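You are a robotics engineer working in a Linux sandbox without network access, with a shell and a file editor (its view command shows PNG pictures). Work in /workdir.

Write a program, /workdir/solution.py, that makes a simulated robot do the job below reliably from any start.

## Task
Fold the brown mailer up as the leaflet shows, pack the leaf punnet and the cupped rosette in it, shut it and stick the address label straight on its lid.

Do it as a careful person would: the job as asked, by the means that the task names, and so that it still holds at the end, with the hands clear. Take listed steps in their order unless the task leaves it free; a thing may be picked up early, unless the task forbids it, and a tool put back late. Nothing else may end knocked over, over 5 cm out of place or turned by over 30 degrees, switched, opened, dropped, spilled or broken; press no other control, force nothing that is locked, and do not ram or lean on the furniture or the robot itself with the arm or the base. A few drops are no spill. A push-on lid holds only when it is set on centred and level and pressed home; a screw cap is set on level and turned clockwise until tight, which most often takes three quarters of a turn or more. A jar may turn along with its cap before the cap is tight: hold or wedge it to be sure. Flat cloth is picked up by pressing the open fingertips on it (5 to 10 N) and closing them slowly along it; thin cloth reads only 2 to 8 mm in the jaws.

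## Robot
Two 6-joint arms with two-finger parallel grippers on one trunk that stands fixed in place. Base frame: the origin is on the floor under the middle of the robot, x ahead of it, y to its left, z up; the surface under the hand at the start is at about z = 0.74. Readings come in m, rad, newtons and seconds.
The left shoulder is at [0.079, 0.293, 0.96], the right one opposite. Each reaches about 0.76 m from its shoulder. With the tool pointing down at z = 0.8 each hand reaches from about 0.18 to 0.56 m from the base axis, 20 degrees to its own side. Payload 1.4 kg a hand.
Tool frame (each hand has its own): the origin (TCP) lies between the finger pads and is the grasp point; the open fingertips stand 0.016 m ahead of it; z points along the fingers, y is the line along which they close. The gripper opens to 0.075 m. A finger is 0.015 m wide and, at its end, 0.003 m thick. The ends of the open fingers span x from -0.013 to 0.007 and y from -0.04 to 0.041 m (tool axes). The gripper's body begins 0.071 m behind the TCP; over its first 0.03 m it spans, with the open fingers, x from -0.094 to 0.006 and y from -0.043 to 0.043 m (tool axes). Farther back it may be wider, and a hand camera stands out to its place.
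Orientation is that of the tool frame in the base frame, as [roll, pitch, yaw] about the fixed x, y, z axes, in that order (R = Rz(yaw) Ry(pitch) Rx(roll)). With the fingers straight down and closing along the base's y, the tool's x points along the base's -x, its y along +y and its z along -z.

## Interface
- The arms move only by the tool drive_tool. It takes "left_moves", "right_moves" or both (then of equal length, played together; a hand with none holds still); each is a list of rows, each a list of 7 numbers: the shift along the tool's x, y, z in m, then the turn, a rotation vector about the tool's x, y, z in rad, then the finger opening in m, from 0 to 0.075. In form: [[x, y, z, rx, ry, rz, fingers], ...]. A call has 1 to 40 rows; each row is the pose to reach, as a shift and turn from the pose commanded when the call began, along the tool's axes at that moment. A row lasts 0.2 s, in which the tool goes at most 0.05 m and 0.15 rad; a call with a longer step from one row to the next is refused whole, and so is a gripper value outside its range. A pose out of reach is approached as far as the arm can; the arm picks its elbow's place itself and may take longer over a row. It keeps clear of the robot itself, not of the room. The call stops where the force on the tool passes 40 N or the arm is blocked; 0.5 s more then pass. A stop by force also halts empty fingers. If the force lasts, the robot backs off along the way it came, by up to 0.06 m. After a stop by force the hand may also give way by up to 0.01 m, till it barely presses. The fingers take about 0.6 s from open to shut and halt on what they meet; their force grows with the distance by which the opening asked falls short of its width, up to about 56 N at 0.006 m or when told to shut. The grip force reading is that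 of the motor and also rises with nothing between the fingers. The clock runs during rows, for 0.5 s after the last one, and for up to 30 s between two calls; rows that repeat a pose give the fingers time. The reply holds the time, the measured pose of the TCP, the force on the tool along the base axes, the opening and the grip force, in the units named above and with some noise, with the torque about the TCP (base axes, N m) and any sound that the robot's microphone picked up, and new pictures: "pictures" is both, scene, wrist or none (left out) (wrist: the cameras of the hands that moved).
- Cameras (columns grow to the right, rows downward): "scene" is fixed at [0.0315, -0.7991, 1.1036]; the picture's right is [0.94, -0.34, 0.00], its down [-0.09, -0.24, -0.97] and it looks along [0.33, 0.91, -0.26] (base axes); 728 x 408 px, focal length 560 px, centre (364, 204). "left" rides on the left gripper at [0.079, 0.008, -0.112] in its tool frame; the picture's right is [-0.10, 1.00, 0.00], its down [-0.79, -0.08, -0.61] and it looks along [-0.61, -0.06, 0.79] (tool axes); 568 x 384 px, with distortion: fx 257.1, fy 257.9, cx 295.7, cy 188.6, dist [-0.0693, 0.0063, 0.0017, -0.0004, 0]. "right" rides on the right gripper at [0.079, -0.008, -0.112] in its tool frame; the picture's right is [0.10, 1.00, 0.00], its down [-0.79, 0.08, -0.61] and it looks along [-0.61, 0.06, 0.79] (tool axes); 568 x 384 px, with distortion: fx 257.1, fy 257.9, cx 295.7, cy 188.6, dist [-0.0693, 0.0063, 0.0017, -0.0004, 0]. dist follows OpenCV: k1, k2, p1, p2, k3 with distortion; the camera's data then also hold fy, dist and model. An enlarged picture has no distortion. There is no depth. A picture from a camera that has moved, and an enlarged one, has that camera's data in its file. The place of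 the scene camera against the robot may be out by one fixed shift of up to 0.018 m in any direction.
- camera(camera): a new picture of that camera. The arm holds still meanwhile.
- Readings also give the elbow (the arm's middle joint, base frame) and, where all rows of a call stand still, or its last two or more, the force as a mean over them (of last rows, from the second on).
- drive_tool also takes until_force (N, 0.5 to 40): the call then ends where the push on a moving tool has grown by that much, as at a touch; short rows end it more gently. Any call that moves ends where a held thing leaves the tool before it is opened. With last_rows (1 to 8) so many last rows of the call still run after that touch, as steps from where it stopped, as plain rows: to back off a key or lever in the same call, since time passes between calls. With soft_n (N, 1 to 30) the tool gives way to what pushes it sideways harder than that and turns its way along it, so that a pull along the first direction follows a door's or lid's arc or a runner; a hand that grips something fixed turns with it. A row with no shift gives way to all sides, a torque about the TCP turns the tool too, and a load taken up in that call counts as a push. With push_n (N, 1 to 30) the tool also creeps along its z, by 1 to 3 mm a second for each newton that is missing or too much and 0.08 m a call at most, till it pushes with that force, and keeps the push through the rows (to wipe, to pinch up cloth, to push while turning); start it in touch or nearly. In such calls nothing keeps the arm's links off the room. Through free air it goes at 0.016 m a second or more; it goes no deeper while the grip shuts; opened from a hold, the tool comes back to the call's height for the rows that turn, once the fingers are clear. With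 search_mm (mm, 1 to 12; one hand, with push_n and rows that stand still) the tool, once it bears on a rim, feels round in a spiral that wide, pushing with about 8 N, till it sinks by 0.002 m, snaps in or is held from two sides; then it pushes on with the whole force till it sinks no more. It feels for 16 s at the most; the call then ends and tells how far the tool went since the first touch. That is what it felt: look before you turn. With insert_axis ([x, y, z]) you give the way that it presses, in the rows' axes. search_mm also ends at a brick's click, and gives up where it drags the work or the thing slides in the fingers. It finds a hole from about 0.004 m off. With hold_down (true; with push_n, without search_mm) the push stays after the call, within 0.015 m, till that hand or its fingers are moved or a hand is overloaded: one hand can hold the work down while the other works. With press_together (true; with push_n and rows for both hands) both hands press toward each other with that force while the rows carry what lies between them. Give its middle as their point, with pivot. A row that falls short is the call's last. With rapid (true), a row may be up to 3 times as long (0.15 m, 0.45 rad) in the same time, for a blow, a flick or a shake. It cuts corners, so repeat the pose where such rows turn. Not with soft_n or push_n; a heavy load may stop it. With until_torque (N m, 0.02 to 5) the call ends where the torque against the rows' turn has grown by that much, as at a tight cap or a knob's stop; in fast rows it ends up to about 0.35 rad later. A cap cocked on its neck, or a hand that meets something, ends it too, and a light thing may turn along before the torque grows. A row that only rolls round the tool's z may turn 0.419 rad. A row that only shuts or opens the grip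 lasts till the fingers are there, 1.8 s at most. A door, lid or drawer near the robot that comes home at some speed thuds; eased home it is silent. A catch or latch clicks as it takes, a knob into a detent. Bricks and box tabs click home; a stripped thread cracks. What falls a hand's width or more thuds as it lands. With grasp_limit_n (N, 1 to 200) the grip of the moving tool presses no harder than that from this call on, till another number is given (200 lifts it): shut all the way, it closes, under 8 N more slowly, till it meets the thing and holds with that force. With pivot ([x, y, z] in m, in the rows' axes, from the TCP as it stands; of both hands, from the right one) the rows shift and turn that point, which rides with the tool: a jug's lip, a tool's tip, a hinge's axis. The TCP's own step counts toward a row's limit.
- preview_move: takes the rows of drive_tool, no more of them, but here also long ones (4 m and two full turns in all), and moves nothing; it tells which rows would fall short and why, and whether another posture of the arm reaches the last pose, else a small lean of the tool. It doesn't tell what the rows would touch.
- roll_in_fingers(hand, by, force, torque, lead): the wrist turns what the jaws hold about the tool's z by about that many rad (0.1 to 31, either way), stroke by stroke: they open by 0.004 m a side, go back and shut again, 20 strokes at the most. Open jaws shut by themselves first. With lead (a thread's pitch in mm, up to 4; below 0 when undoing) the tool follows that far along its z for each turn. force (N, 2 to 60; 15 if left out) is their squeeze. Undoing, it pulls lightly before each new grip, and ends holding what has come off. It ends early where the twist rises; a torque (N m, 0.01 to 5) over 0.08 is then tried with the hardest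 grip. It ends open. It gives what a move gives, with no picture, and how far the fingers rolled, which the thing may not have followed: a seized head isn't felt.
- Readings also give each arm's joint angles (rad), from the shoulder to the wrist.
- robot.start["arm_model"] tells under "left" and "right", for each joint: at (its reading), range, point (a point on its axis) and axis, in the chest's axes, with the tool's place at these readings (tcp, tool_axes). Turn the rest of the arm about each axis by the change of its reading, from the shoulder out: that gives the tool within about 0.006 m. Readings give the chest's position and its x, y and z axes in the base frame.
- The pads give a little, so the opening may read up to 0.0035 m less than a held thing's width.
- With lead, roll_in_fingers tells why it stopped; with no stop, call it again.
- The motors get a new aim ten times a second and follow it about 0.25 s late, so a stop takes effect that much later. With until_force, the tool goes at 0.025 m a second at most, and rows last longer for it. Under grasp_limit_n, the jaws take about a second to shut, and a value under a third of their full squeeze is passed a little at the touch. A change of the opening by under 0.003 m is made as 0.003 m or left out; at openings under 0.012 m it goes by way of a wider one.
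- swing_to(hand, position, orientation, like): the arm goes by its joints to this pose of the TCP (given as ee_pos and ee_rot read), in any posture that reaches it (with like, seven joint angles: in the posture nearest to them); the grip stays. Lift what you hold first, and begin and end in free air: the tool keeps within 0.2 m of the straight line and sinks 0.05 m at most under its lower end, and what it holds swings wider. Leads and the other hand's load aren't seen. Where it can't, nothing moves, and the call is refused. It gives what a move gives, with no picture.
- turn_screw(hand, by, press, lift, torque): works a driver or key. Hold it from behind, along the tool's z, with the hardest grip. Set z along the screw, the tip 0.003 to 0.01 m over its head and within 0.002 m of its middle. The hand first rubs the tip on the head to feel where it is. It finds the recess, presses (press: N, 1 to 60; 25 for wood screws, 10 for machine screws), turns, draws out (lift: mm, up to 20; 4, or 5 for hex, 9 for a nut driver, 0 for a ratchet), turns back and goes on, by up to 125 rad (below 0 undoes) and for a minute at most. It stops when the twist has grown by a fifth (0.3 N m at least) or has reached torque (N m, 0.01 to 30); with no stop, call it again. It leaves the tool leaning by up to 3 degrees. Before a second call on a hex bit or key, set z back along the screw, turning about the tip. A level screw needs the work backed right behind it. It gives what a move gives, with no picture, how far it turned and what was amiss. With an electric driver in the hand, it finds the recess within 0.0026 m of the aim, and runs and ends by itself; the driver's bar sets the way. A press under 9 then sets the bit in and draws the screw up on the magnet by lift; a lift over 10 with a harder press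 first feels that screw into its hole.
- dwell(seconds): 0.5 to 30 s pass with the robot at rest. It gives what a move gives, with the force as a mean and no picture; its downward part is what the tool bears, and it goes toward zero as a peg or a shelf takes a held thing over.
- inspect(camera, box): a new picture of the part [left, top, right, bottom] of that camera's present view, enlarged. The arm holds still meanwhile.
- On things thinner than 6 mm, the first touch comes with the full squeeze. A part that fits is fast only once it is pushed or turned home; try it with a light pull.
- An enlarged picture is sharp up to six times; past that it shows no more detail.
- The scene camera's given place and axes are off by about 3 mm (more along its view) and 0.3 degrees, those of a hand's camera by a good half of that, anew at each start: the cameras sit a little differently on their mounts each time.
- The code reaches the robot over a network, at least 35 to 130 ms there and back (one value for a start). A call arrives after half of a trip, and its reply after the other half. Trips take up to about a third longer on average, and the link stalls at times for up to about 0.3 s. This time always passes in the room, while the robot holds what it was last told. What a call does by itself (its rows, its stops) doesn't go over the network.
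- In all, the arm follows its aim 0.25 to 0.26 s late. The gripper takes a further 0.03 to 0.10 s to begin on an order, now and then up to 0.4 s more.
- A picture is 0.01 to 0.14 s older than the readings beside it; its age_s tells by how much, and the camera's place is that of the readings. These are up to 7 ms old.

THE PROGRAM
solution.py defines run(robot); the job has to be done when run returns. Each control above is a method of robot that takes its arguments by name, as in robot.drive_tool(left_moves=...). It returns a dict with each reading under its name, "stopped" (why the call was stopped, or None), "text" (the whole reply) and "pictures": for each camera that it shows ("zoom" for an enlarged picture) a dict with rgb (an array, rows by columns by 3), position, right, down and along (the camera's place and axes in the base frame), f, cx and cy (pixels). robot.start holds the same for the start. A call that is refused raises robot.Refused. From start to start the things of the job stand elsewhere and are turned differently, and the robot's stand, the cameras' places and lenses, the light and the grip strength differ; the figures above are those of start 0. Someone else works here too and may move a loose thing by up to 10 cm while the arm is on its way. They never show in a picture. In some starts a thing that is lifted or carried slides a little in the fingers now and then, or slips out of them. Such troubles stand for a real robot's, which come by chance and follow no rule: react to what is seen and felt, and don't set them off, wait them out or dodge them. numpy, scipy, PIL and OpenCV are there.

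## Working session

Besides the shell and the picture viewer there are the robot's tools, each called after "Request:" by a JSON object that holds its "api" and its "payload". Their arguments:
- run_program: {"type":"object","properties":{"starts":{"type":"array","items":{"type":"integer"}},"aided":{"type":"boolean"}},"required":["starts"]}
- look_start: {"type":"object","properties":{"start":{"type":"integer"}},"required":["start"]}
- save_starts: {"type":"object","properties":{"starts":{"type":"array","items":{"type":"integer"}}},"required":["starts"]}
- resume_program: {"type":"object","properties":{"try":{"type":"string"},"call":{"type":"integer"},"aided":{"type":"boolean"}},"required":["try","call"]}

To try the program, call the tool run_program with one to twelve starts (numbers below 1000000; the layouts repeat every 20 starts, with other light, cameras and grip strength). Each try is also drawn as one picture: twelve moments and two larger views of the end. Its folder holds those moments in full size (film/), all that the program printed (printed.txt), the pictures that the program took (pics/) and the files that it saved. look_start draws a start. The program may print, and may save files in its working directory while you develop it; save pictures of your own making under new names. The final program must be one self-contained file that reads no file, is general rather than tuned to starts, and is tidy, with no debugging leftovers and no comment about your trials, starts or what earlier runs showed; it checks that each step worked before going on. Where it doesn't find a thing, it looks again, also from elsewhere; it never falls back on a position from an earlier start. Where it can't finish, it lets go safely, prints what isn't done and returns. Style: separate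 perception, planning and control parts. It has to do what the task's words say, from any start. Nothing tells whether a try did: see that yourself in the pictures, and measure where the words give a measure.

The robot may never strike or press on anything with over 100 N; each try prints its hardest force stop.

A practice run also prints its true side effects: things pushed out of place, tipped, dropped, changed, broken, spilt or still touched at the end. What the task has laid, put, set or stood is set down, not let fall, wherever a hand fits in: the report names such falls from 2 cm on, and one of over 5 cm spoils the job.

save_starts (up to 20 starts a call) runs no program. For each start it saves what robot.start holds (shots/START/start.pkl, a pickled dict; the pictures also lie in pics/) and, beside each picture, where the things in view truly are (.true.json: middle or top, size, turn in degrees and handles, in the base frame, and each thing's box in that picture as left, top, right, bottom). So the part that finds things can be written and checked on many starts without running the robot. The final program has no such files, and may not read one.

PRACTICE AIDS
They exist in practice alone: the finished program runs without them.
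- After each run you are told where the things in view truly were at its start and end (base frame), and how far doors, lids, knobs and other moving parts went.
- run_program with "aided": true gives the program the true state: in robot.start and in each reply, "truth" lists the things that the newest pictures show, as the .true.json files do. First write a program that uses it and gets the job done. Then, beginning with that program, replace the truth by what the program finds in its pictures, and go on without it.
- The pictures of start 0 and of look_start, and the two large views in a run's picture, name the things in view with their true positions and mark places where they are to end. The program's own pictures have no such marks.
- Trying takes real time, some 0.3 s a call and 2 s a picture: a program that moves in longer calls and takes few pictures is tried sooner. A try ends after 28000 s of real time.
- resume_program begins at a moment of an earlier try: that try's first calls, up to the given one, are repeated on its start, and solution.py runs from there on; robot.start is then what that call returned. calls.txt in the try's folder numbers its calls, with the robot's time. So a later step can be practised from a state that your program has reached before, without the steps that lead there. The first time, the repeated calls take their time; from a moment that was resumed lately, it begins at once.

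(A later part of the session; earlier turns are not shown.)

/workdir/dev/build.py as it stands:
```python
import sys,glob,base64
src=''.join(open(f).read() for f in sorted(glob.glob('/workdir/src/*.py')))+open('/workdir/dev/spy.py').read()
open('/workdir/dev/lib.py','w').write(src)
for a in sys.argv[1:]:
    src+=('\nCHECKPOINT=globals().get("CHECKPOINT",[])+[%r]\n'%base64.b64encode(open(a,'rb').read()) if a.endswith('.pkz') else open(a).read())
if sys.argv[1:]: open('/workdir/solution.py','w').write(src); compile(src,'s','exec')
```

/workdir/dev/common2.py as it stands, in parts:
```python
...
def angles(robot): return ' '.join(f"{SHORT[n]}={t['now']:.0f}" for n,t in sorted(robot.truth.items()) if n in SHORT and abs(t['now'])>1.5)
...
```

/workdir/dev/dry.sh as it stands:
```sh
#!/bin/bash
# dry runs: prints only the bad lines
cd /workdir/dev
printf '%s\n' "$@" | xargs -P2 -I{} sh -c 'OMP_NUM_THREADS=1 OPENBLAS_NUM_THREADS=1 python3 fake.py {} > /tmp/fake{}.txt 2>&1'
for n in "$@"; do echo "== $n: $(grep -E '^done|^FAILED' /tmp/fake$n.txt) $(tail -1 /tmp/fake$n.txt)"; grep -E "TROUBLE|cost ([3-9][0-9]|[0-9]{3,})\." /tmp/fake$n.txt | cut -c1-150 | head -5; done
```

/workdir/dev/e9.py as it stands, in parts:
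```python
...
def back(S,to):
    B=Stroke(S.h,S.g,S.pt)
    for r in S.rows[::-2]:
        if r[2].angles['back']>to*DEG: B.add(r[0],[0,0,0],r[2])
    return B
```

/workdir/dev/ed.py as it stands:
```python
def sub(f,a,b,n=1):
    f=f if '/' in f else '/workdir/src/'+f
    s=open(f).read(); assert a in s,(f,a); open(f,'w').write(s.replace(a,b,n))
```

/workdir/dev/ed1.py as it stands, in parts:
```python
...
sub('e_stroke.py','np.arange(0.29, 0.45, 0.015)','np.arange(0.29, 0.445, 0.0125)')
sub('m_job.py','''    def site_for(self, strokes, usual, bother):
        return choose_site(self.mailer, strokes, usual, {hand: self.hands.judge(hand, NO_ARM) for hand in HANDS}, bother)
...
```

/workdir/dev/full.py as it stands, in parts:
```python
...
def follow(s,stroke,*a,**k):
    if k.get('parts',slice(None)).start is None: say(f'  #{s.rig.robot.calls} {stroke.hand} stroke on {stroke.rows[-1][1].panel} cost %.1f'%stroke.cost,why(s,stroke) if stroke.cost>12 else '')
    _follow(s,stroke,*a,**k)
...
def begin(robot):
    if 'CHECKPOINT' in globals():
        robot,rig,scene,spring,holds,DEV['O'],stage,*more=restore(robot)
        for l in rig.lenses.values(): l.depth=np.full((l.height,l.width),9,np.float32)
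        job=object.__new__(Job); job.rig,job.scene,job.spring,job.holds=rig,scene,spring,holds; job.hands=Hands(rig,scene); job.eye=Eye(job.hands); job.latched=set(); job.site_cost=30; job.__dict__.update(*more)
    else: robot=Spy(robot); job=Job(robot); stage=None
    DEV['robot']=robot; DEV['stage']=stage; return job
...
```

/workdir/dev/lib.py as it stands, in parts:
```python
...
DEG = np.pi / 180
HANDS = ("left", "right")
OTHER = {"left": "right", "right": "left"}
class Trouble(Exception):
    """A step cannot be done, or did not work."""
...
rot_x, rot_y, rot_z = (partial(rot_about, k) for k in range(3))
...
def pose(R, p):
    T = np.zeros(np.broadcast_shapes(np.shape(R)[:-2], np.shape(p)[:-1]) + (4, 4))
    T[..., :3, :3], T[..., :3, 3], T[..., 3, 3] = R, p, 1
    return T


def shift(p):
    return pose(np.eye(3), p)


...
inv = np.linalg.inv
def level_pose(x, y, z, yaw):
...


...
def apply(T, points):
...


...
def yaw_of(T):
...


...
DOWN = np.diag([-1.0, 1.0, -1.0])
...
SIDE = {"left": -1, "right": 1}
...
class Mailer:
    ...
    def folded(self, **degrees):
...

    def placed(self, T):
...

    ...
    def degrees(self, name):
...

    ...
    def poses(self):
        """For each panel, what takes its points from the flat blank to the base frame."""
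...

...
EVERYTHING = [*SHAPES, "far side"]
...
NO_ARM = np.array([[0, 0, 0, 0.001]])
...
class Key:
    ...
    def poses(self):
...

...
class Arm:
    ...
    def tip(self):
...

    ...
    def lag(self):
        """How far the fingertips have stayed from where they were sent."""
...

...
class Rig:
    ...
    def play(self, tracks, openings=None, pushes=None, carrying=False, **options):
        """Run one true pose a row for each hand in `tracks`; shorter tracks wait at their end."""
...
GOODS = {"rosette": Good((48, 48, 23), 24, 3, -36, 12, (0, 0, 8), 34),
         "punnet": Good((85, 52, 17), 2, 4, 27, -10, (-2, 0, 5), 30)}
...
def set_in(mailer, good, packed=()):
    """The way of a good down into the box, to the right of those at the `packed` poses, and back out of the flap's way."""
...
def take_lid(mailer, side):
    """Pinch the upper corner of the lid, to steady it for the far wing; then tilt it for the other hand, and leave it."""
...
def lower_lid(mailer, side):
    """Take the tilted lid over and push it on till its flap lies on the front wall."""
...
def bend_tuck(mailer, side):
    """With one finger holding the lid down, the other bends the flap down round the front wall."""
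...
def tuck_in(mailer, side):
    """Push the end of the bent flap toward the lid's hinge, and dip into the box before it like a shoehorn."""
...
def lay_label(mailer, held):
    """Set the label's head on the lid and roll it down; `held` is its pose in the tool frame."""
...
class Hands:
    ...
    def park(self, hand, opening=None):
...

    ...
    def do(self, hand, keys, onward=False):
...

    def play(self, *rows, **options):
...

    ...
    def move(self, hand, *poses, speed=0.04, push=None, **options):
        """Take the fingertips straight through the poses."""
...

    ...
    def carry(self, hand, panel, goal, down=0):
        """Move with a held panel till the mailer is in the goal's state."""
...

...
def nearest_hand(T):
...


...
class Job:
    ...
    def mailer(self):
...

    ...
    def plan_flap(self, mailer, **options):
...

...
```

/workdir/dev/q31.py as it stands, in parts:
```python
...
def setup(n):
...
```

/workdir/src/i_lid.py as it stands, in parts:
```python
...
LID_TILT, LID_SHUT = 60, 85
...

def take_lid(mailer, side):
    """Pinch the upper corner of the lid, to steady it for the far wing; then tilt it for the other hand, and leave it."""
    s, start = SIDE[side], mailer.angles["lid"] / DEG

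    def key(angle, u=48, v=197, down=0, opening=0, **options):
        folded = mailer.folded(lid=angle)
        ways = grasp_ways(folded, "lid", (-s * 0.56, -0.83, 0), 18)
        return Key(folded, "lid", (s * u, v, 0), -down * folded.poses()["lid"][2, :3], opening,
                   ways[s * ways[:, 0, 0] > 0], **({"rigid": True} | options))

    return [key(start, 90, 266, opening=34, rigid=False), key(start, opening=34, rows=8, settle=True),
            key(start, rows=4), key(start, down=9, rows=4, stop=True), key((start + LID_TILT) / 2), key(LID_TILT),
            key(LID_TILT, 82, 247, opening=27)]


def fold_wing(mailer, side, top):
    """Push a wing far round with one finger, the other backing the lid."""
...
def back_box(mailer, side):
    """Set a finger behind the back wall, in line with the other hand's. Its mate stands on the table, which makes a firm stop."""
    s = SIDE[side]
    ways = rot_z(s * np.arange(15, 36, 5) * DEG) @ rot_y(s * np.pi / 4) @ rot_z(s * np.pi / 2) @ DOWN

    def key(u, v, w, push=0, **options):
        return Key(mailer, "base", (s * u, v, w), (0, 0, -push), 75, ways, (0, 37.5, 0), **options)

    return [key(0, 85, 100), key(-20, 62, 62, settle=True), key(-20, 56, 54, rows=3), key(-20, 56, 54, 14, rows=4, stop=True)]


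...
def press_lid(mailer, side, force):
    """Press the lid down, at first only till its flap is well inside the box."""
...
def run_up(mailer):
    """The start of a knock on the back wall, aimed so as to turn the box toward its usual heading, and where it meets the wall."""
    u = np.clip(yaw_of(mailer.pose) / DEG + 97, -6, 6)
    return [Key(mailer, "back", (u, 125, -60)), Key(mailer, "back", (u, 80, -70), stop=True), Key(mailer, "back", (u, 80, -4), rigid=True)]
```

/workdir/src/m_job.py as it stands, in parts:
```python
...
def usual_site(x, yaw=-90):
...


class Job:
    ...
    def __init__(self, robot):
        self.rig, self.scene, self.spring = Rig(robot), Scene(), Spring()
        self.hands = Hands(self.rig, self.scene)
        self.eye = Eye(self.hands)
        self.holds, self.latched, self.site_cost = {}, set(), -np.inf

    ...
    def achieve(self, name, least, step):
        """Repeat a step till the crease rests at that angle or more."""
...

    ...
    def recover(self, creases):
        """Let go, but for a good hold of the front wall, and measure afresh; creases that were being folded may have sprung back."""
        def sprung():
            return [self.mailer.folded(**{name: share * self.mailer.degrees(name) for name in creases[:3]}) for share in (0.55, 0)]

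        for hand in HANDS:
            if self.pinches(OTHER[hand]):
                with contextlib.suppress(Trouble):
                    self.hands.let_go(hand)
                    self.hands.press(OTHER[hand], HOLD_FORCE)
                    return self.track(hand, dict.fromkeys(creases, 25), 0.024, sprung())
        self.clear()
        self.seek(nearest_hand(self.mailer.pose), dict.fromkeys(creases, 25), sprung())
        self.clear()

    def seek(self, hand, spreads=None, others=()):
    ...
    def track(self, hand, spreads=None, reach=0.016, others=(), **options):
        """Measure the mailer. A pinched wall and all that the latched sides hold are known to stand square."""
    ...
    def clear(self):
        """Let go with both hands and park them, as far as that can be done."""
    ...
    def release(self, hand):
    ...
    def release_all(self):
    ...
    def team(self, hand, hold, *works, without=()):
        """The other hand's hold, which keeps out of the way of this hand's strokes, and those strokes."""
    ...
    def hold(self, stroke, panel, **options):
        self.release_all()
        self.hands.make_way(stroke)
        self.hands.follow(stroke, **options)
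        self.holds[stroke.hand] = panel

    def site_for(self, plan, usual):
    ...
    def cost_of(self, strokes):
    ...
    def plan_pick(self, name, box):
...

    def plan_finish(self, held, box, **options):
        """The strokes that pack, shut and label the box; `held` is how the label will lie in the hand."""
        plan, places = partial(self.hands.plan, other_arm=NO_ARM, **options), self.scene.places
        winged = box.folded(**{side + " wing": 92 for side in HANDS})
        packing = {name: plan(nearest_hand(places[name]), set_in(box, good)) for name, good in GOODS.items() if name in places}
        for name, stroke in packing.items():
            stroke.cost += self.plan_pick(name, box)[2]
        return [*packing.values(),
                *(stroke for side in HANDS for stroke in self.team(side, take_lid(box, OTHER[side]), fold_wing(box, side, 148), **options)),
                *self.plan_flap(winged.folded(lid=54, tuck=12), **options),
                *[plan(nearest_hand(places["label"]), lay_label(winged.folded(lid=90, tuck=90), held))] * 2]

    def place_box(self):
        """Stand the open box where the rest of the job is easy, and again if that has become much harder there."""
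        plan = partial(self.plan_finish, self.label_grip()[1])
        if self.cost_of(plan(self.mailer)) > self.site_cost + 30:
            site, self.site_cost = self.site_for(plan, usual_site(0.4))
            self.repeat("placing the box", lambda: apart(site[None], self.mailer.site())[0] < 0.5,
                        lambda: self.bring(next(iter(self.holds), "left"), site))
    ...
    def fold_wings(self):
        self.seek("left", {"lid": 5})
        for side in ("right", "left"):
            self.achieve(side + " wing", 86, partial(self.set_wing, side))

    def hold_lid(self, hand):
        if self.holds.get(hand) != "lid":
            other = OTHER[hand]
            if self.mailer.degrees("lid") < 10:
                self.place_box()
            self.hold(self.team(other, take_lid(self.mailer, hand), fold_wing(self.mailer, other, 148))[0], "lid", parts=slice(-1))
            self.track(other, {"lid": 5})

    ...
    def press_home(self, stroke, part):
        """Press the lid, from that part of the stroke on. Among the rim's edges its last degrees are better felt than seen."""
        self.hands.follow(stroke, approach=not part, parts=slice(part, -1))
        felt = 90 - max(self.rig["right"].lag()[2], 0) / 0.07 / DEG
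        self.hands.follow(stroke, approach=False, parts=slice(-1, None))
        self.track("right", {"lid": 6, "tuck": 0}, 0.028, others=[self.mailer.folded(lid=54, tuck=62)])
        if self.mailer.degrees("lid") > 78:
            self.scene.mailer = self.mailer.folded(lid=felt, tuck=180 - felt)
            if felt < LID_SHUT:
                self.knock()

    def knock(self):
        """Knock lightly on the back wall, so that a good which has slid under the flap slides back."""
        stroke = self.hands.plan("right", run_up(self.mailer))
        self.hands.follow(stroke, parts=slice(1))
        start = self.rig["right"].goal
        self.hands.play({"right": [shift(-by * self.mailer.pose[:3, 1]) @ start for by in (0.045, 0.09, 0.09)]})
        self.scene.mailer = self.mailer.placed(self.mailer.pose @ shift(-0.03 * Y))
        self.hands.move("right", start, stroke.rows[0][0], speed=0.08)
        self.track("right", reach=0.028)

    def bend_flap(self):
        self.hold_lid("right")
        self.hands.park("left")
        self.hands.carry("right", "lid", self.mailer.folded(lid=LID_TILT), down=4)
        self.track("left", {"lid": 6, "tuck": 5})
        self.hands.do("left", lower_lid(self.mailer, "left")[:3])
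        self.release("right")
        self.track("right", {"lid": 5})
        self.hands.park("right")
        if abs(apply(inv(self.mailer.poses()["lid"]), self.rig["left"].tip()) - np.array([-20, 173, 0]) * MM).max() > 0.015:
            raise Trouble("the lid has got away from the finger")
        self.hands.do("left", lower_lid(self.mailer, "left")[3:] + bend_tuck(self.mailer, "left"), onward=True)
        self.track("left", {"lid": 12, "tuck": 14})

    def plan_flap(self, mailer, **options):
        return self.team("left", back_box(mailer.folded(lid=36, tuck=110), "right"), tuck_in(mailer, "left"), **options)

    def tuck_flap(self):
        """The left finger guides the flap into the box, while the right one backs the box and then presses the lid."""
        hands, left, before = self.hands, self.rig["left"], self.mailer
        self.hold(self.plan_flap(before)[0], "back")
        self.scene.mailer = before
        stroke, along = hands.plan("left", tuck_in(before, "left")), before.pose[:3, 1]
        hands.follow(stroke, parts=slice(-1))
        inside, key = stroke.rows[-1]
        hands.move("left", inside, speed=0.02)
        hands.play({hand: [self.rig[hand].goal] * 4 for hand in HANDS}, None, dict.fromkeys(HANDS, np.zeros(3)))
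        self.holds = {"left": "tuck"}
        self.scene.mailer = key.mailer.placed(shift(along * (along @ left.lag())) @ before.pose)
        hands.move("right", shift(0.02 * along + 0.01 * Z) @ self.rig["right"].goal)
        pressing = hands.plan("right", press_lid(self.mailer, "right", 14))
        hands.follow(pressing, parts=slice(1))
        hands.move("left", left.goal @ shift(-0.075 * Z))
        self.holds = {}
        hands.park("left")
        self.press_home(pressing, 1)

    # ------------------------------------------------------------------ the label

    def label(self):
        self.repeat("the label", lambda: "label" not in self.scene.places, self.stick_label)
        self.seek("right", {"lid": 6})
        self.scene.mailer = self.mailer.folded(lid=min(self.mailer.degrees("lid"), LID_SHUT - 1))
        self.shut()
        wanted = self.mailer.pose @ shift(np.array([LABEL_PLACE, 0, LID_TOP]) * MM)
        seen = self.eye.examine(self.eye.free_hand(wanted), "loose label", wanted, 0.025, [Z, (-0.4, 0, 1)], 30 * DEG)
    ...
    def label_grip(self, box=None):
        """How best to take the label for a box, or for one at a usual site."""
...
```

```bash
cd /workdir; cat src/k_hands.py; cat src/b_box.py | sed -n 1,97p
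```

```text
# ======================================================================
# Control: moves and strokes in the scene
# ======================================================================

class Hands:
    """Plans moves that keep clear of the scene, and carries them out."""

    def __init__(self, rig, scene):
        self.rig, self.scene = rig, scene

    def judge(self, hand, other_arm=None, without=()):
        other_arm = self.rig[OTHER[hand]].balls() if other_arm is None else other_arm
        return Judge(self.rig[hand], self.scene.things(without), other_arm)

    def room(self, hand, opening):
        blocks = {"table": TABLE} | TRUNK | self.scene.things() | self.scene.mailer.boxes()
        return Room(hand, blocks, self.rig[OTHER[hand]].balls(), opening)

    def go(self, hand, T, opening=None, settle=True):
        """Go to a pose through free air. The jaws shut before they leave, or open once they have room."""
        arm = self.rig[hand]
        opening = arm.opening if opening is None else opening
        if opening < arm.opening - 0.003:
            self.rig.grip(hand, opening, rows=3)
        space = self.room(hand, max(opening, arm.width))
        way = space.way(inverse(hand, arm.goal), inverse(hand, T))
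        rows = self.rig.eased(hand, self.rig.swing(hand, [forward(hand, q) for q in way]))
        gaps = [min(space.gaps(inverse(hand, row)).min(), 0.008) for row in rows]
        if not self.rig.play({hand: rows}, {hand: [arm.opening] * np.argmax(gaps) + [opening]}, {hand: np.zeros(3)}):
            raise Trouble(f"the {hand} arm was stopped on its way")
        arm.learn()
        if settle:
            self.rig.settle(hand, 0.0015, 2)
            arm.learn()
            arm.bias = np.zeros(6)

    def park(self, hand, opening=None):
        s = SIDE[hand]
        T = tip_pose(rot_z(s * 0.5) @ rot_y(-0.3) @ DOWN, [0.34, -s * 0.38, 1.02])
        if opening is not None or not np.allclose(T, self.rig[hand].goal):
            self.go(hand, T, opening, settle=False)

    def plan(self, hand, keys, other_arm=None, without=(), onward=False):
        """A stroke through the keys; `onward`, it starts as the hand now stands."""
        arm = self.rig[hand]
        if onward:
            mailer = self.scene.mailer
            here = Key(mailer, "base", apply(inv(mailer.pose) @ arm.goal, keys[0].tool) / MM, arm.push @ mailer.pose[:3, :3],
                       arm.opening / MM)
            here.tool, here.ways, here.reached = keys[0].tool, arm.goal[None, :3, :3], True
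            keys = [here, *keys]
        return Stroke(self.judge(hand, other_arm, without), keys)

    def follow(self, stroke, approach=True, parts=slice(None)):
        """Carry out a stroke, or some parts of it."""
        hand = stroke.hand
        if stroke.cost > 100:
            raise Trouble(f"the {hand} hand has no room for its next stroke")
        if approach:
            self.go(hand, stroke.rows[0][0], stroke.rows[0][1].opening)
        for rows in stroke.parts()[parts]:
            poses, keys = zip(*rows)
            last = keys[-1]
            self.play({hand: poses}, {hand: [key.opening for key in keys]}, {hand: [key.force() for key in keys]})
            self.scene.mailer = last.mailer
            if last.settle:
                self.rig.settle(hand)
            if last.insist:
                self.insist(hand)
            if last.wait:
                self.rig.dwell(last.wait)

    def do(self, hand, keys, onward=False):
        self.follow(self.plan(hand, keys, onward=onward), not onward)

    def play(self, *rows, **options):
        if not self.rig.play(*rows, **options):
            raise Trouble("a move was stopped: " + str(self.rig.reply["stopped"]))

    def insist(self, hand):
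        """Push harder, against the other hand, till the stroke has got where it was meant to."""
        arm, other = self.rig[hand], self.rig[OTHER[hand]]
        way = unit(arm.push * [1, 1, 0])
        for _ in range(8):
            short = (other.lag() - arm.lag()) @ way
            if short < 0.005:
                return
            self.play({hand: [arm.goal] * 4}, None, {hand: arm.push + way * min(1.2, 0.3 + 50 * short)})
        raise Trouble(f"the {hand} finger does not get on")

    def move(self, hand, *poses, speed=0.04, push=None, **options):
        """Take the fingertips straight through the poses."""
        rows = self.rig.eased(hand, self.rig.line(hand, poses, speed))
        self.play({hand: rows}, None, None if push is None else {hand: push}, **options)

    def press(self, hand, force):
        """Change gradually to a downward push of that force."""
        arm = self.rig[hand]
        self.play({hand: [arm.goal] * 5}, None, {hand: arm.push + np.outer([0.25, 0.5, 0.75, 1], -force * Z - arm.push)})

    def lift(self, hand, height):
        """Ease off and rise from where the fingers are."""
        arm = self.rig[hand]
        arm.goal = shift(arm.lag() * Z) @ arm.goal
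        rows = [arm.goal] * 3 + self.rig.line(hand, [shift(height * Z) @ arm.goal], 0.06)
        self.play({hand: rows}, None, {hand: np.outer([0.6, 0.3, 0], arm.push)})

    def let_go(self, hand):
        """Ease off, open the jaws and draw them back in the plane of their pads, along the fingers if the arm can."""
        arm = self.rig[hand]
        with contextlib.suppress(Trouble):
            self.press(hand, 0)
        self.rig.grip(hand, max(arm.opening, arm.width + 0.006, 0.027), grasp_limit_n=200)
        back, slant = grid((0.075, 0.055, 0.035), np.arange(-45, 46, 15) * DEG)
        ends = arm.goal @ shift(-back[:, None] * rot_y(slant)[:, :, 2])
        cost = self.judge(hand, without=EVERYTHING).cost(ends, arm.opening, {}) + np.abs(slant) / (1.5 * DEG) - 500 * back
        with contextlib.suppress(Trouble):
            self.move(hand, ends[np.argmin(cost + 200 * (ends[:, 2, 3] < arm.goal[2, 3]))], speed=0.06)

    def carry(self, hand, panel, goal, down=0):
        """Move with a held panel till the mailer is in the goal's state."""
        arm, start = self.rig[hand], self.scene.mailer
        grasp = inv(start.poses()[panel]) @ shift(arm.lag() * [1, 1, 0]) @ arm.goal
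        self.move(hand, *(start.toward(goal, t).poses()[panel] @ grasp for t in np.arange(1, 9) / 8), speed=0.06, push=-down * Z)
        self.scene.mailer = goal

    def transport(self, hand, site, height=0.012):
        """Lift the mailer a little by its front wall, and set it down at the site, or where it is held up."""
        arm, mailer = self.rig[hand], self.scene.mailer
        self.lift(hand, height)
        self.scene.mailer = mailer.placed(shift(height * Z) @ mailer.site())
        for stop in way_to(mailer, site, self.judge(hand).things)[0]:
            self.carry(hand, "front", mailer.placed(shift(height * Z) @ stop))
            if np.linalg.norm(arm.lag()[:2]) > 0.02:
                back = shift(arm.lag() * [1, 1, 0])
                site, arm.goal = back @ stop, back @ arm.goal
                break
        self.rig.settle(hand, 0.002, 3)
        self.move(hand, shift(-height * Z) @ arm.goal)
        arm.bias = np.zeros(6)
        self.scene.mailer = mailer.placed(site)

    def make_way(self, stroke):
        """Park the other hand if it is near the stroke."""
        other = OTHER[stroke.hand]
        if gap_between(stroke.swept(), self.rig[other].balls()) < 0.07:
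            self.park(other)

    def drag(self, goal, force=DRAG_FORCE):
        """Press the blank with a fingertip of each hand and slide it to the goal."""
        start = self.scene.mailer.site()
        holds = drag_holds(self.scene.mailer, goal, {hand: self.judge(hand, NO_ARM) for hand in HANDS})
        above = {hand: shift(0.03 * Z) @ start @ holds[hand] for hand in HANDS}
        if gap_between(arm_balls("left", inverse("left", above["left"]), 0), self.rig["right"].balls()) < 0.05:
            self.park("right")
        for hand in HANDS:
            self.go(hand, above[hand], 0.0)
        self.play({h: self.rig.eased(h, self.rig.line(h, [shift(1.5 * MM * Z) @ start @ holds[h]], 0.04)) for h in HANDS})
        self.play({h: [start @ holds[h]] * 3 for h in HANDS}, None, {h: np.outer([0.4, 0.8, 1], -force * Z) for h in HANDS})
        ways = {h: apply(goal @ holds[h], TIP) - apply(start @ holds[h], TIP) for h in HANDS}
        count = int(max(map(np.linalg.norm, ways.values())) / 0.008) + 3
        stages = [blend(start, goal, min(k / count, 1), np.zeros(3)) for k in range(1, count + 3)]
        self.play({h: [stage @ holds[h] for stage in stages] for h in HANDS}, None,
                  {h: force * (0.42 * ways[h] / (np.linalg.norm(ways[h]) + 0.002) - Z) for h in HANDS})
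        for _ in range(2):
            self.play({h: [self.rig[h].goal] * 3 for h in HANDS}, None,
                      {h: self.rig[h].push - np.clip(100 * self.rig[h].lag(), -1.5, 1.5) * [1, 1, 0] for h in HANDS})
        self.scene.mailer = self.scene.mailer.placed(goal)
        ends = {h: shift(self.rig[h].lag() * [1, 1, 0]) @ self.rig[h].goal for h in HANDS}
        self.play({h: [shift(z * MM * Z) @ ends[h] for z in (0, 0, 0, 4, 12, 30, 50, 60)] for h in HANDS}, None,
                  {h: np.outer([1, 0.5, 0], -force * Z) for h in HANDS})


# ======================================================================
# The mailer: panels on creases. Its frame has u to the right, v toward the lid and w up.
# ======================================================================

BACKING = 0.03
RIDGE, WALL_WIDTH = 0.08, 0.0098
LID_TOP = 63.5


class Panel:
    """A panel of the blank: its outline when flat, and the crease on which it folds up (given in mm)."""

    def __init__(self, parent, crease, outward, outline):
        self.parent = parent
        self.outward = np.array([*outward, 0.0])
        self.axis = np.cross(self.outward, Z)
        self.crease = self.outward * crease * MM
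        self.outline = np.c_[np.array(outline) * MM, np.zeros(len(outline))]
        self.slab, self.thick_slab = Slab(self.outline, CARD), Slab(self.outline, CARD + BACKING)

    def fold(self, angle):
        R = from_rotvec(self.axis * angle)
        return pose(R, self.crease - R @ self.crease)


def mirrored(half):
    return [*half, *((-u, v) for u, v in half[::-1])]


PANELS = {
    "base": Panel(None, 0, (0, 1), mirrored([(83.3, -49), (83.3, 49)])),
    "front": Panel("base", 49, (0, -1), mirrored([(80, -49), (80, -112.9), (11.5, -112.9), (8, -104)])),
    "back": Panel("base", 49, (0, 1), mirrored([(80, 49), (80, 112.9), (72.3, 112.9), (72.3, 111.6)])),
    "lid": Panel("back", 111.6, (0, 1), mirrored([(72.2, 111.6), (72.2, 206.4)])),
    "tuck": Panel("lid", 206.4, (0, 1), mirrored([(67.6, 206.4), (67.6, 245), (66.2, 251), (61.4, 258.6),
                                                  (54, 263.7), (48, 265)]))}
SIDE = {"left": -1, "right": 1}
for side_name, side_sign in SIDE.items():
    for part, holder, place, corners in (
            ("outer", "base", 83.3, [(83.3, -50.6), (147.6, -50.6), (147.6, 50.6), (83.3, 50.6)]),
            ("top", side_name + " outer", 146.3, [(146.3, -46.5), (153.1, -46.5), (153.1, 46.5), (146.3, 46.5)]),
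            ("inner", side_name + " top", 153.1, [(153.1, -46.5), (214.6, -43.7), (214.6, 43.7), (153.1, 46.5)]),
            ("front ear", "front", 80, [(80, -53.3), (80, -110.2), (100.3, -109.3), (125.1, -94.6), (125.1, -56.9),
                                        (121.3, -53.3)]),
            ("back ear", "back", 80, [(80, 53.3), (121.3, 53.3), (125.1, 56.9), (125.1, 94.6), (100.3, 109.3),
                                      (80, 110.2)]),
            ("wing", "lid", 72.2, [(72.2, 116.4), (81, 117.1), (90.6, 120.7), (106, 131.8), (126.3, 155.8),
                                   (126.3, 182.1), (72.2, 201.4)])):
        PANELS[f"{side_name} {part}"] = Panel(holder, place, (side_sign, 0), [(side_sign * u, v) for u, v in corners])
CREASES = list(PANELS)[1:]


def family(name):
    """A panel and all that hang on it."""
    return [name, *(member for child, panel in PANELS.items() if panel.parent == name for member in family(child))]


def side_parts(side):
    return family(side + " outer")


class Mailer:
    """Where the mailer is, and how far each crease is folded."""

    def __init__(self, T, angles=None):
        self.pose = T
        self.angles = {name: 0.0 for name in PANELS} | (angles or {})

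    def folded(self, **degrees):
        return Mailer(self.pose, self.angles | {name: angle * DEG for name, angle in degrees.items()})

    def placed(self, T):
        return Mailer(T, self.angles)

    def site(self):
        """Its pose without any tilt."""
        return level_pose(*self.pose[:2, 3], TABLE_TOP + CARD / 2, yaw_of(self.pose))

    def degrees(self, name):
        return self.angles[name] / DEG

    def toward(self, other, t):
        angles = {name: a + t * (other.angles[name] - a) for name, a in self.angles.items()}
        return Mailer(blend(self.pose, other.pose, t, np.zeros(3)), angles)

    def poses(self):
        """For each panel, what takes its points from the flat blank to the base frame."""
        poses = {None: self.pose}
        for name, panel in PANELS.items():
            poses[name] = poses[panel.parent] @ panel.fold(self.angles[name])
        return poses

    def boxes(self):
        poses = self.poses()
        return {name: (poses[name], panel.slab) for name, panel in PANELS.items()}
```

```bash
cd /workdir/dev; cat > q32.py <<'EOF'
exec(open('/workdir/dev/q31.py').read().split("if __name__")[0])
job=setup(3)
P=partial(job.hands.plan,other_arm=NO_ARM,without=EVERYTHING)
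def W(box,**k): return box.folded(**{s+" wing":92 for s in HANDS},**k)
tests={'lidR':lambda b:P('right',take_lid(b,'right')).cost,
 'lidR noexit':lambda b:P('right',take_lid(b,'right')[:-1]).cost,
 'lidL':lambda b:P('left',take_lid(b,'left')[:4]).cost,
 'bend':lambda b:P('left',lower_lid(W(b,lid=60),'left')+bend_tuck(W(b,lid=60),'left')).cost,
 'back':lambda b:job.plan_flap(W(b,lid=54,tuck=12),without=EVERYTHING)[0].cost,
 'tuck':lambda b:P('left',tuck_in(W(b,lid=54,tuck=12),'left')).cost}
import sys
for name in sys.argv[1:] or tests:
    print(name,'   cols: yaw -105 | -95 | -85 | -75 ; y=-120 -80 -40 0 40')
    for x in (365,390,415,440):
        print(x,' | '.join(' '.join('%3.0f'%min(tests[name](job.mailer.placed(level_pose(x/1000,y/1000,.7415,yaw*DEG))),999) for y in(-120,-80,-40,0,40)) for yaw in(-105,-95,-85,-75)))
EOF
python3 q32.py
```

```text
Traceback (most recent call last):
  File "/workdir/dev/q32.py", line 1, in <module>
    exec(open('/workdir/dev/q31.py').read().split("if __name__")[0])
    ~~~~^^^^^^^^^^^^^^^^^^^^^^^^^^^^^^^^^^^^^^^^^^^^^^^^^^^^^^^^^^^^
  File "<string>", line 2
    exec(open('/workdir/dev/fake.py').read().split("
                                                   ^
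SyntaxError: unterminated string literal (detected at line 2)
```

```bash
cd /workdir/dev; sed -i '1s/.*/exec(open("\/workdir\/dev\/q31.py").read().rsplit("if __name__",1)[0])/' q32.py; python3 q32.py
```

```text
lidR    cols: yaw -105 | -95 | -85 | -75 ; y=-120 -80 -40 0 40
365 124   8   7   6   6 | 330 141   8   7   7 | 328 327 148  11   9 | 334 225 120 116 126
390 127   7   6   6   6 | 325 139   8   8   7 | 223 222 119  17  12 | 329 226 220  16  14
415 126   7   7   7   6 | 227 225  11   9   8 | 222 118 115  27  13 | 239 234 231 227 126
440 114   9   7   7   7 | 218 115  18  12   8 | 226 119  15  12  12 | 276 274 271 266 265
lidR noexit    cols: yaw -105 | -95 | -85 | -75 ; y=-120 -80 -40 0 40
365   8   6   5   5   4 | 215   8   7   6   6 | 217 114   9   8   8 | 220 116  14  11   9
390   7   6   6   5   5 | 113   8   7   7   7 | 115  13  11   9   8 | 223 220 117  14  12
415   7   7   6   6   6 |  15   9   8   8   7 |  18  13  10   9   8 | 226 229 230 226 126
440   8   7   7   6   6 |  11  10   8   8   7 | 222 117  12  11  11 | 256 271 270 265 264
lidL    cols: yaw -105 | -95 | -85 | -75 ; y=-120 -80 -40 0 40
365   3   2   2   2   3 |   1   1   1   1   1 |   1   0   0   0   0 |   0   0   0   0   0
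390  11   6   4   6 107 |   1   1   1   1   1 |   1   1   1   0   0 |   0   0   0   0   0
415 254  23 117 218 220 |   3   2   1   1   2 |   1   1   1   1   1 |   1   1   0   0   0
440 647 270 255 256 260 |  11   6   4   3   4 |   1   1   1   1   1 |   1   1   1   1   0
bend    cols: yaw -105 | -95 | -85 | -75 ; y=-120 -80 -40 0 40
365 244  12   8   7   7 |   6   4   3   3   4 |   3   2   2   3   5 |   2   2   2   3   4
390 246 244 218 213 212 |  14   6   4   4   4 |   4   3   3   3   3 |   2   2   2   2   2
415 254 248 251 230 223 | 245  17   9   7   7 |   8   5   3   3   3 |   3   2   2   2   3
440 405 257 255 258 264 | 251 245 233 218 214 | 244  10   6   4   4 |   6   4   3   3   3
back    cols: yaw -105 | -95 | -85 | -75 ; y=-120 -80 -40 0 40
365   1   1   1   1   1 |   1   1   1   1   2 |   5   5   6  10  19 | 369 256 257 274 784
390   1   1   1   1   1 |   3   2   3   4   7 | 226 126 242 256 272 | 511 423 784 784 784
415   1   1   1   1   2 |  12  11  12  17 132 | 271 275 402 784 784 | 787 784 784 784 784
440   6   5   5   6  10 | 258 257 261 272 727 | 784 784 784 784 784 | 787 784 784 784 784
tuck    cols: yaw -105 | -95 | -85 | -75 ; y=-120 -80 -40 0 40
365   4   4   4   4   4 |   4   4   4   4   4 |   4   4   4   4   4 |   4   4   4   4   4
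390   4   4   4   4   4 |   4   4   4   4   4 |   4   4   4   4   4 |   4   4   4   4   4
415   4   4   4   4   4 |   4   4   4   4   4 |   4   4   4   4   4 |   4   4   4   4   4
440   5   4   4   4   4 |   4   4   4   4   4 |   4   4   4   4   4 |   4   4   4   4   4
```

```bash
cd /workdir/dev; grep -n "def nearest_hand" -A3 ../src/*.py; python3 - <<'EOF'
from ed import sub
sub('i_lid.py','''def take_lid(mailer, side):
    """Pinch the upper corner of the lid, to steady it for the far wing; then tilt it for the other hand, and leave it."""
    s, start = SIDE[side], mailer.angles["lid"] / DEG
''','''def take_lid(mailer, side, tilting):
    """Pinch the upper corner of the lid, to steady it for the far wing; then perhaps tilt it for the other hand, and leave it."""
    s, start = SIDE[side], mailer.degrees("lid")
    end = LID_TILT if tilting else start
''')
sub('i_lid.py','''key((start + LID_TILT) / 2), key(LID_TILT),
            key(LID_TILT, 82, 247, opening=27)]''','''key((start + end) / 2), key(end),
            key(end, 82, 247, opening=27)]''')
sub('i_lid.py','''75, ways, (0, 37.5, 0), **options)''','''75, ways, (0, s * 37.5, 0), **options)''')
sub('i_lid.py','''yaw_of(mailer.pose) / DEG + 97, -6, 6)''','''yaw_of(mailer.pose) / DEG + 90, -6, 6)''')
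sub('m_job.py','''    def plan_finish(self, held, box, **options):
        """The strokes that pack, shut and label the box; `held` is how the label will lie in the hand."""
        plan, places = partial(self.hands.plan, other_arm=NO_ARM, **options), self.scene.places
        winged = box.folded(**{side + " wing": 92 for side in HANDS})
        packing = {name: plan(nearest_hand(places[name]), set_in(box, good)) for name, good in GOODS.items() if name in places}
        for name, stroke in packing.items():
            stroke.cost += self.plan_pick(name, box)[2]
        return [*packing.values(),
                *(stroke for side in HANDS for stroke in self.team(side, take_lid(box, OTHER[side]), fold_wing(box, side, 148), **options)),
                *self.plan_flap(winged.folded(lid=54, tuck=12), **options),
                *[plan(nearest_hand(places["label"]), lay_label(winged.folded(lid=90, tuck=90), held))] * 2]

    def place_box(self):
        """Stand the open box where the rest of the job is easy, and again if that has become much harder there."""
        plan = partial(self.plan_finish, self.label_grip()[1])
        if self.cost_of(plan(self.mailer)) > self.site_cost + 30:
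            site, self.site_cost = self.site_for(plan, usual_site(0.4))
''','''    def plan_finish(self, held, closer, box, **options):
        """The strokes that pack, shut and label the box; `held` is how the label will lie in the hand."""
        plan, places = partial(self.hands.plan, other_arm=NO_ARM, **options), self.scene.places
        winged = box.folded(**{side + " wing": 92 for side in HANDS})
        tilted, shut = winged.folded(lid=LID_TILT), winged.folded(lid=90, tuck=90)
        packing = {name: plan(nearest_hand(places[name]), set_in(box, good)) for name, good in GOODS.items() if name in places}
        for name, stroke in packing.items():
            stroke.cost += self.plan_pick(name, box)[2]
        return [*packing.values(), *(stroke for side in HANDS for stroke in self.plan_wing(side, side == closer, box, **options)),
                plan(closer, lower_lid(tilted, closer) + bend_tuck(tilted, closer)),
                *self.plan_flap(closer, winged.folded(lid=54, tuck=12), **options),
                *[plan(nearest_hand(places["label"]), lay_label(shut, held))] * 2]

    def place_box(self):
        """Stand the open box where the rest of the job is easy, and again if that has become much harder there.

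        The site also settles which hand is to bend the lid's flap.
        """
        plans = {hand: partial(self.plan_finish, self.label_grip()[1], hand) for hand in HANDS}
        if self.cost_of(plans[self.closer](self.mailer)) > self.site_cost + 30:
            found = {hand: self.site_for(plan, usual_site(0.385, -90 + 8 * SIDE[hand])) for hand, plan in plans.items()}
            self.closer = min(HANDS, key=lambda hand: found[hand][1])
            site, self.site_cost = found[self.closer]
''')
sub('m_job.py','''        self.holds, self.latched, self.site_cost = {}, set(), -np.inf''','''        self.holds, self.latched, self.site_cost, self.closer = {}, set(), -np.inf, "left"''')
sub('m_job.py','''        for side in ("right", "left"):
            self.achieve(side + " wing", 86, partial(self.set_wing, side))

    def hold_lid(self, hand):
        if self.holds.get(hand) != "lid":
            other = OTHER[hand]
            if self.mailer.degrees("lid") < 10:
                self.place_box()
            self.hold(self.team(other, take_lid(self.mailer, hand), fold_wing(self.mailer, other, 148))[0], "lid", parts=slice(-1))
''','''        for side in (OTHER[self.closer], self.closer):
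            self.achieve(side + " wing", 86, partial(self.set_wing, side))

    def plan_wing(self, side, tilting, mailer, **options):
        return self.team(side, take_lid(mailer, OTHER[side], tilting), fold_wing(mailer, side, 148), **options)

    def hold_lid(self, hand):
        if self.holds.get(hand) != "lid":
            other = OTHER[hand]
            if self.mailer.degrees("lid") < 10:
                self.place_box()
            self.hold(self.plan_wing(other, other == self.closer, self.mailer)[0], "lid", parts=slice(-1))
''')
sub('m_job.py','''            self.release_all()
            self.hands.park("left")
            self.press_home(self.hands.plan("right", press_lid(self.mailer, "right", 16)), 0)
''','''            self.clear()
            hand = nearest_hand(self.mailer.pose)
            self.press_home(self.hands.plan(hand, press_lid(self.mailer, hand, 16)), 0)
''')
sub('m_job.py','''        felt = 90 - max(self.rig["right"].lag()[2], 0) / 0.07 / DEG
        self.hands.follow(stroke, approach=False, parts=slice(-1, None))
        self.track("right", {"lid": 6''','''        felt = 90 - max(self.rig[stroke.hand].lag()[2], 0) / 0.07 / DEG
        self.hands.follow(stroke, approach=False, parts=slice(-1, None))
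        self.track(stroke.hand, {"lid": 6''')
sub('m_job.py','''                self.knock()

    def knock(self):
        """Knock lightly on the back wall, so that a good which has slid under the flap slides back."""
        stroke = self.hands.plan("right", run_up(self.mailer))
        self.hands.follow(stroke, parts=slice(1))
        start = self.rig["right"].goal
        self.hands.play({"right": [shift(-by * self.mailer.pose[:3, 1]) @ start for by in (0.045, 0.09, 0.09)]})
        self.scene.mailer = self.mailer.placed(self.mailer.pose @ shift(-0.03 * Y))
        self.hands.move("right", start, stroke.rows[0][0], speed=0.08)
        self.track("right", reach=0.028)
''','''                self.knock(stroke.hand)

    def knock(self, hand):
        """Knock lightly on the back wall, so that a good which has slid under the flap slides back."""
        stroke = self.hands.plan(hand, run_up(self.mailer))
        self.hands.follow(stroke, parts=slice(1))
        start = self.rig[hand].goal
        self.hands.play({hand: [shift(-by * self.mailer.pose[:3, 1]) @ start for by in (0.045, 0.09, 0.09)]})
        self.scene.mailer = self.mailer.placed(self.mailer.pose @ shift(-0.03 * Y))
        self.hands.move(hand, start, stroke.rows[0][0], speed=0.08)
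        self.track(hand, reach=0.028)
''')
import re
s=open('../src/m_job.py').read()
a=s.index('    def bend_flap(self):'); b=s.index('    # ------------------------------------------------------------------ the label')
s=s[:a]+'''    def bend_flap(self):
        hands, hand, holder = self.hands, self.closer, OTHER[self.closer]
        self.hold_lid(holder)
        hands.park(hand)
        hands.carry(holder, "lid", self.mailer.folded(lid=LID_TILT), down=4)
        self.track(hand, {"lid": 6, "tuck": 5})
        keys = lower_lid(self.mailer, hand)[:3]
        hands.do(hand, keys)
        self.release(holder)
        self.track(holder, {"lid": 5})
        hands.park(holder)
        if abs(apply(inv(self.mailer.poses()["lid"]), self.rig[hand].tip()) - keys[-1].point).max() > 0.015:
            raise Trouble("the lid has got away from the finger")
        hands.do(hand, lower_lid(self.mailer, hand)[3:] + bend_tuck(self.mailer, hand), onward=True)
        self.track(hand, {"lid": 12, "tuck": 14})

    def plan_flap(self, hand, mailer, **options):
        return self.team(hand, back_box(mailer.folded(lid=36, tuck=110), OTHER[hand]), tuck_in(mailer, hand), **options)

    def tuck_flap(self):
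        """One finger guides the flap into the box, while the other hand backs the box and then presses the lid."""
        hands, before = self.hands, self.mailer
        hand = min(HANDS, key=lambda hand: self.cost_of(self.plan_flap(hand, before)))
        backer, arm = OTHER[hand], self.rig[hand]
        self.hold(self.plan_flap(hand, before)[0], "back")
        self.scene.mailer = before
        stroke, along = hands.plan(hand, tuck_in(before, hand)), before.pose[:3, 1]
        hands.follow(stroke, parts=slice(-1))
        inside, key = stroke.rows[-1]
        hands.move(hand, inside, speed=0.02)
        hands.play({each: [self.rig[each].goal] * 4 for each in HANDS}, None, dict.fromkeys(HANDS, np.zeros(3)))
        self.holds = {hand: "tuck"}
        self.scene.mailer = key.mailer.placed(shift(along * (along @ arm.lag())) @ before.pose)
        hands.move(backer, shift(0.02 * along + 0.01 * Z) @ self.rig[backer].goal)
        pressing = hands.plan(backer, press_lid(self.mailer, backer, 14))
        hands.follow(pressing, parts=slice(1))
        hands.move(hand, arm.goal @ shift(-0.075 * Z))
        self.holds = {}
        hands.park(hand)
        self.press_home(pressing, 1)

'''+s[b:]
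open('../src/m_job.py','w').write(s)
s=open('full.py').read().replace("job.site_cost=30;","job.site_cost=130; job.closer='left';"); open('full.py','w').write(s)
EOF
python3 build.py; cat > q32.py <<'EOF'
exec(open("/workdir/dev/q31.py").read().rsplit("if __name__",1)[0])
job=setup(3)
P=partial(job.hands.plan,other_arm=NO_ARM,without=EVERYTHING)
def W(box,**k): return box.folded(**{s+" wing":92 for s in HANDS},**k)
for h,sg in(('left',1),('right',-1)):
  for x,y,yaw in((378,-40,-98),(390,0,-95),(400,40,-97)):
    b=job.mailer.placed(level_pose(x/1000,sg*y/1000,.7415,(-90+sg*(yaw+90))*DEG)); o=OTHER[h]
    S=[*job.plan_wing(h,True,b,without=EVERYTHING),*job.plan_wing(o,False,b,without=EVERYTHING),P(h,lower_lid(W(b,lid=60),h)+bend_tuck(W(b,lid=60),h)),*job.plan_flap(h,W(b,lid=54,tuck=12),without=EVERYTHING),P(o,press_lid(W(b,lid=53,tuck=122),o,14))]
    print(h,[round(s.cost,1) for s in S])
    print('    ',[np.round(apply(inv(b.pose),s.rows[len(s.rows)*2//3][0][:3,3])*1000).astype(int).tolist() for s in S])
EOF
python3 q32.py
```

```text
../src/l_eye.py:200:def nearest_hand(T):
../src/l_eye.py-201-    return "left" if T[1, 3] > 0 else "right"
left [np.float64(7.1), np.float64(1.9), np.float64(1.8), np.float64(1.9), np.float64(4.4), np.float64(1.0), np.float64(3.7), np.float64(0.1)]
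     [[53, -18, 137], [-57, 43, 130], [-59, 49, 160], [56, 43, 130], [-26, -47, 78], [16, 68, 39], [-22, -61, 94], [33, -21, 80]]
left [np.float64(7.7), np.float64(1.9), np.float64(1.5), np.float64(1.9), np.float64(3.7), np.float64(3.9), np.float64(3.7), np.float64(0.1)]
     [[55, -16, 138], [-57, 43, 130], [-59, 49, 160], [57, 43, 130], [-26, -47, 78], [17, 65, 39], [-22, -61, 94], [33, -21, 80]]
left [np.float64(7.3), np.float64(1.9), np.float64(2.5), np.float64(1.9), np.float64(5.8), np.float64(7.4), np.float64(3.8), np.float64(0.2)]
     [[58, -17, 136], [-57, 43, 130], [-60, 49, 158], [56, 43, 130], [-26, -47, 78], [17, 65, 39], [-22, -61, 94], [33, -23, 80]]
right [np.float64(7.1), np.float64(1.9), np.float64(1.8), np.float64(1.9), np.float64(4.4), np.float64(924.3), np.float64(3.7), np.float64(0.1)]
     [[-53, -18, 137], [57, 43, 130], [59, 49, 160], [-56, 43, 130], [26, -47, 78], [35, 53, 92], [22, -61, 94], [-33, -21, 80]]
right [np.float64(7.7), np.float64(1.9), np.float64(1.5), np.float64(1.9), np.float64(3.8), np.float64(905.9), np.float64(3.7), np.float64(0.1)]
     [[-55, -16, 138], [57, 43, 130], [59, 49, 160], [-57, 43, 130], [26, -47, 78], [35, 53, 92], [22, -61, 94], [-32, -21, 80]]
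right [np.float64(7.3), np.float64(1.9), np.float64(2.5), np.float64(1.9), np.float64(5.9), np.float64(827.7), np.float64(3.8), np.float64(0.2)]
     [[-58, -17, 136], [57, 43, 130], [60, 49, 158], [-56, 43, 130], [26, -47, 78], [35, 53, 92], [22, -61, 94], [-32, -23, 80]]
```

```bash
cd /workdir/dev; python3 - <<'EOF'
from ed import sub
sub('i_lid.py','rot_y(s * np.pi / 4) @ rot_z(s * np.pi / 2) @ DOWN','rot_y(s * np.pi / 4) @ rot_z(np.pi / 2) @ DOWN')
EOF
python3 build.py; python3 q32.py | sed 's/np.float64//g' | tail -6; ./dry.sh 7 4;  grep -A3 "pack " /tmp/fake7.txt /tmp/fake4.txt;  sed -n '/set_wing/,$p' /tmp/fake7.txt | cut -c1-150
```

```text
right [(7.1), (1.9), (1.8), (1.9), (4.4), (1.0), (3.7), (0.1)]
     [[-53, -18, 137], [57, 43, 130], [59, 49, 160], [-56, 43, 130], [26, -47, 78], [-16, 68, 39], [22, -61, 94], [-33, -21, 80]]
right [(7.7), (1.9), (1.5), (1.9), (3.8), (3.9), (3.7), (0.1)]
     [[-55, -16, 138], [57, 43, 130], [59, 49, 160], [-57, 43, 130], [26, -47, 78], [-17, 65, 39], [22, -61, 94], [-32, -21, 80]]
right [(7.3), (1.9), (2.5), (1.9), (5.9), (7.4), (3.8), (0.2)]
     [[-58, -17, 136], [57, 43, 130], [60, 49, 158], [-56, 43, 130], [26, -47, 78], [-17, 65, 39], [22, -61, 94], [-32, -23, 80]]
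== 7: done sticking the label on #377 end real 182 t=1173
== 4: done sticking the label on #364 end real 179 t=1139
/tmp/fake7.txt:#202 pack  t=617
/tmp/fake7.txt-  site (403 -80 -95) 243.1
/tmp/fake7.txt-  site (390 -80 -80) 104.5
/tmp/fake7.txt-  #202 bring right (390 -80 -80)
--
/tmp/fake4.txt:#189 pack  t=577
/tmp/fake4.txt-  site (365 -0 -85) 128.2
/tmp/fake4.txt-  site (378 -20 -80) 85.1
/tmp/fake4.txt-  #189 bring left (378 -20 -80)
#248 set_wing left t=758
  #249 right stroke on lid cost 5.1 
  #253 left stroke on left wing cost 2.6 
  spring left wing top 148 rest 93.0 share 0.670
#264 set_wing right t=817
  #268 left stroke on lid cost 6.3 
  #273 right stroke on right wing cost 2.4 
  spring right wing top 148 rest 93.0 share 0.670
#283 bend_flap  t=883
  #286 right stroke on lid cost 0.1 
  #295 right stroke on lid cost 8.0 
#303 tuck_flap  t=941
  #303 left stroke on base cost 3.9 
  #306 right stroke on tuck cost 3.8 
  #317 left stroke on lid cost 2.8 
#331 stick_label  t=1016
  #340 right stroke on base cost 6.0 
  #344 left stroke on base cost 0.3 
  #350 left stroke on base cost 1.5 
done sticking the label on
#377 end real 182 t=1173
```

```bash
cd /workdir/dev; ./dry.sh 12 16 11 19; grep -A2 "pack " /tmp/fake12.txt /tmp/fake16.txt /tmp/fake11.txt /tmp/fake19.txt | grep site; python3 build.py full.py r1.py; cat r1.py
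```

```text
== 12: done sticking the label on #357 end real 176 t=1107
== 16: done sticking the label on #361 end real 176 t=1132
== 11: done sticking the label on #375 end real 168 t=1161
== 19: done sticking the label on #369 end real 154 t=1158
/tmp/fake12.txt-  site (365 -0 -85) 120.2
/tmp/fake12.txt-  site (378 -20 -80) 79.1
/tmp/fake16.txt-  site (365 -0 -85) 120.2
/tmp/fake16.txt-  site (378 -20 -80) 79.1
/tmp/fake11.txt-  site (378 20 -95) 82.0
/tmp/fake11.txt-  site (378 20 -85) 82.3
/tmp/fake19.txt-  site (378 -20 -95) 75.3
/tmp/fake19.txt-  site (378 -40 -85) 77.8
USE_TRUTH=False; WATCH=1
```

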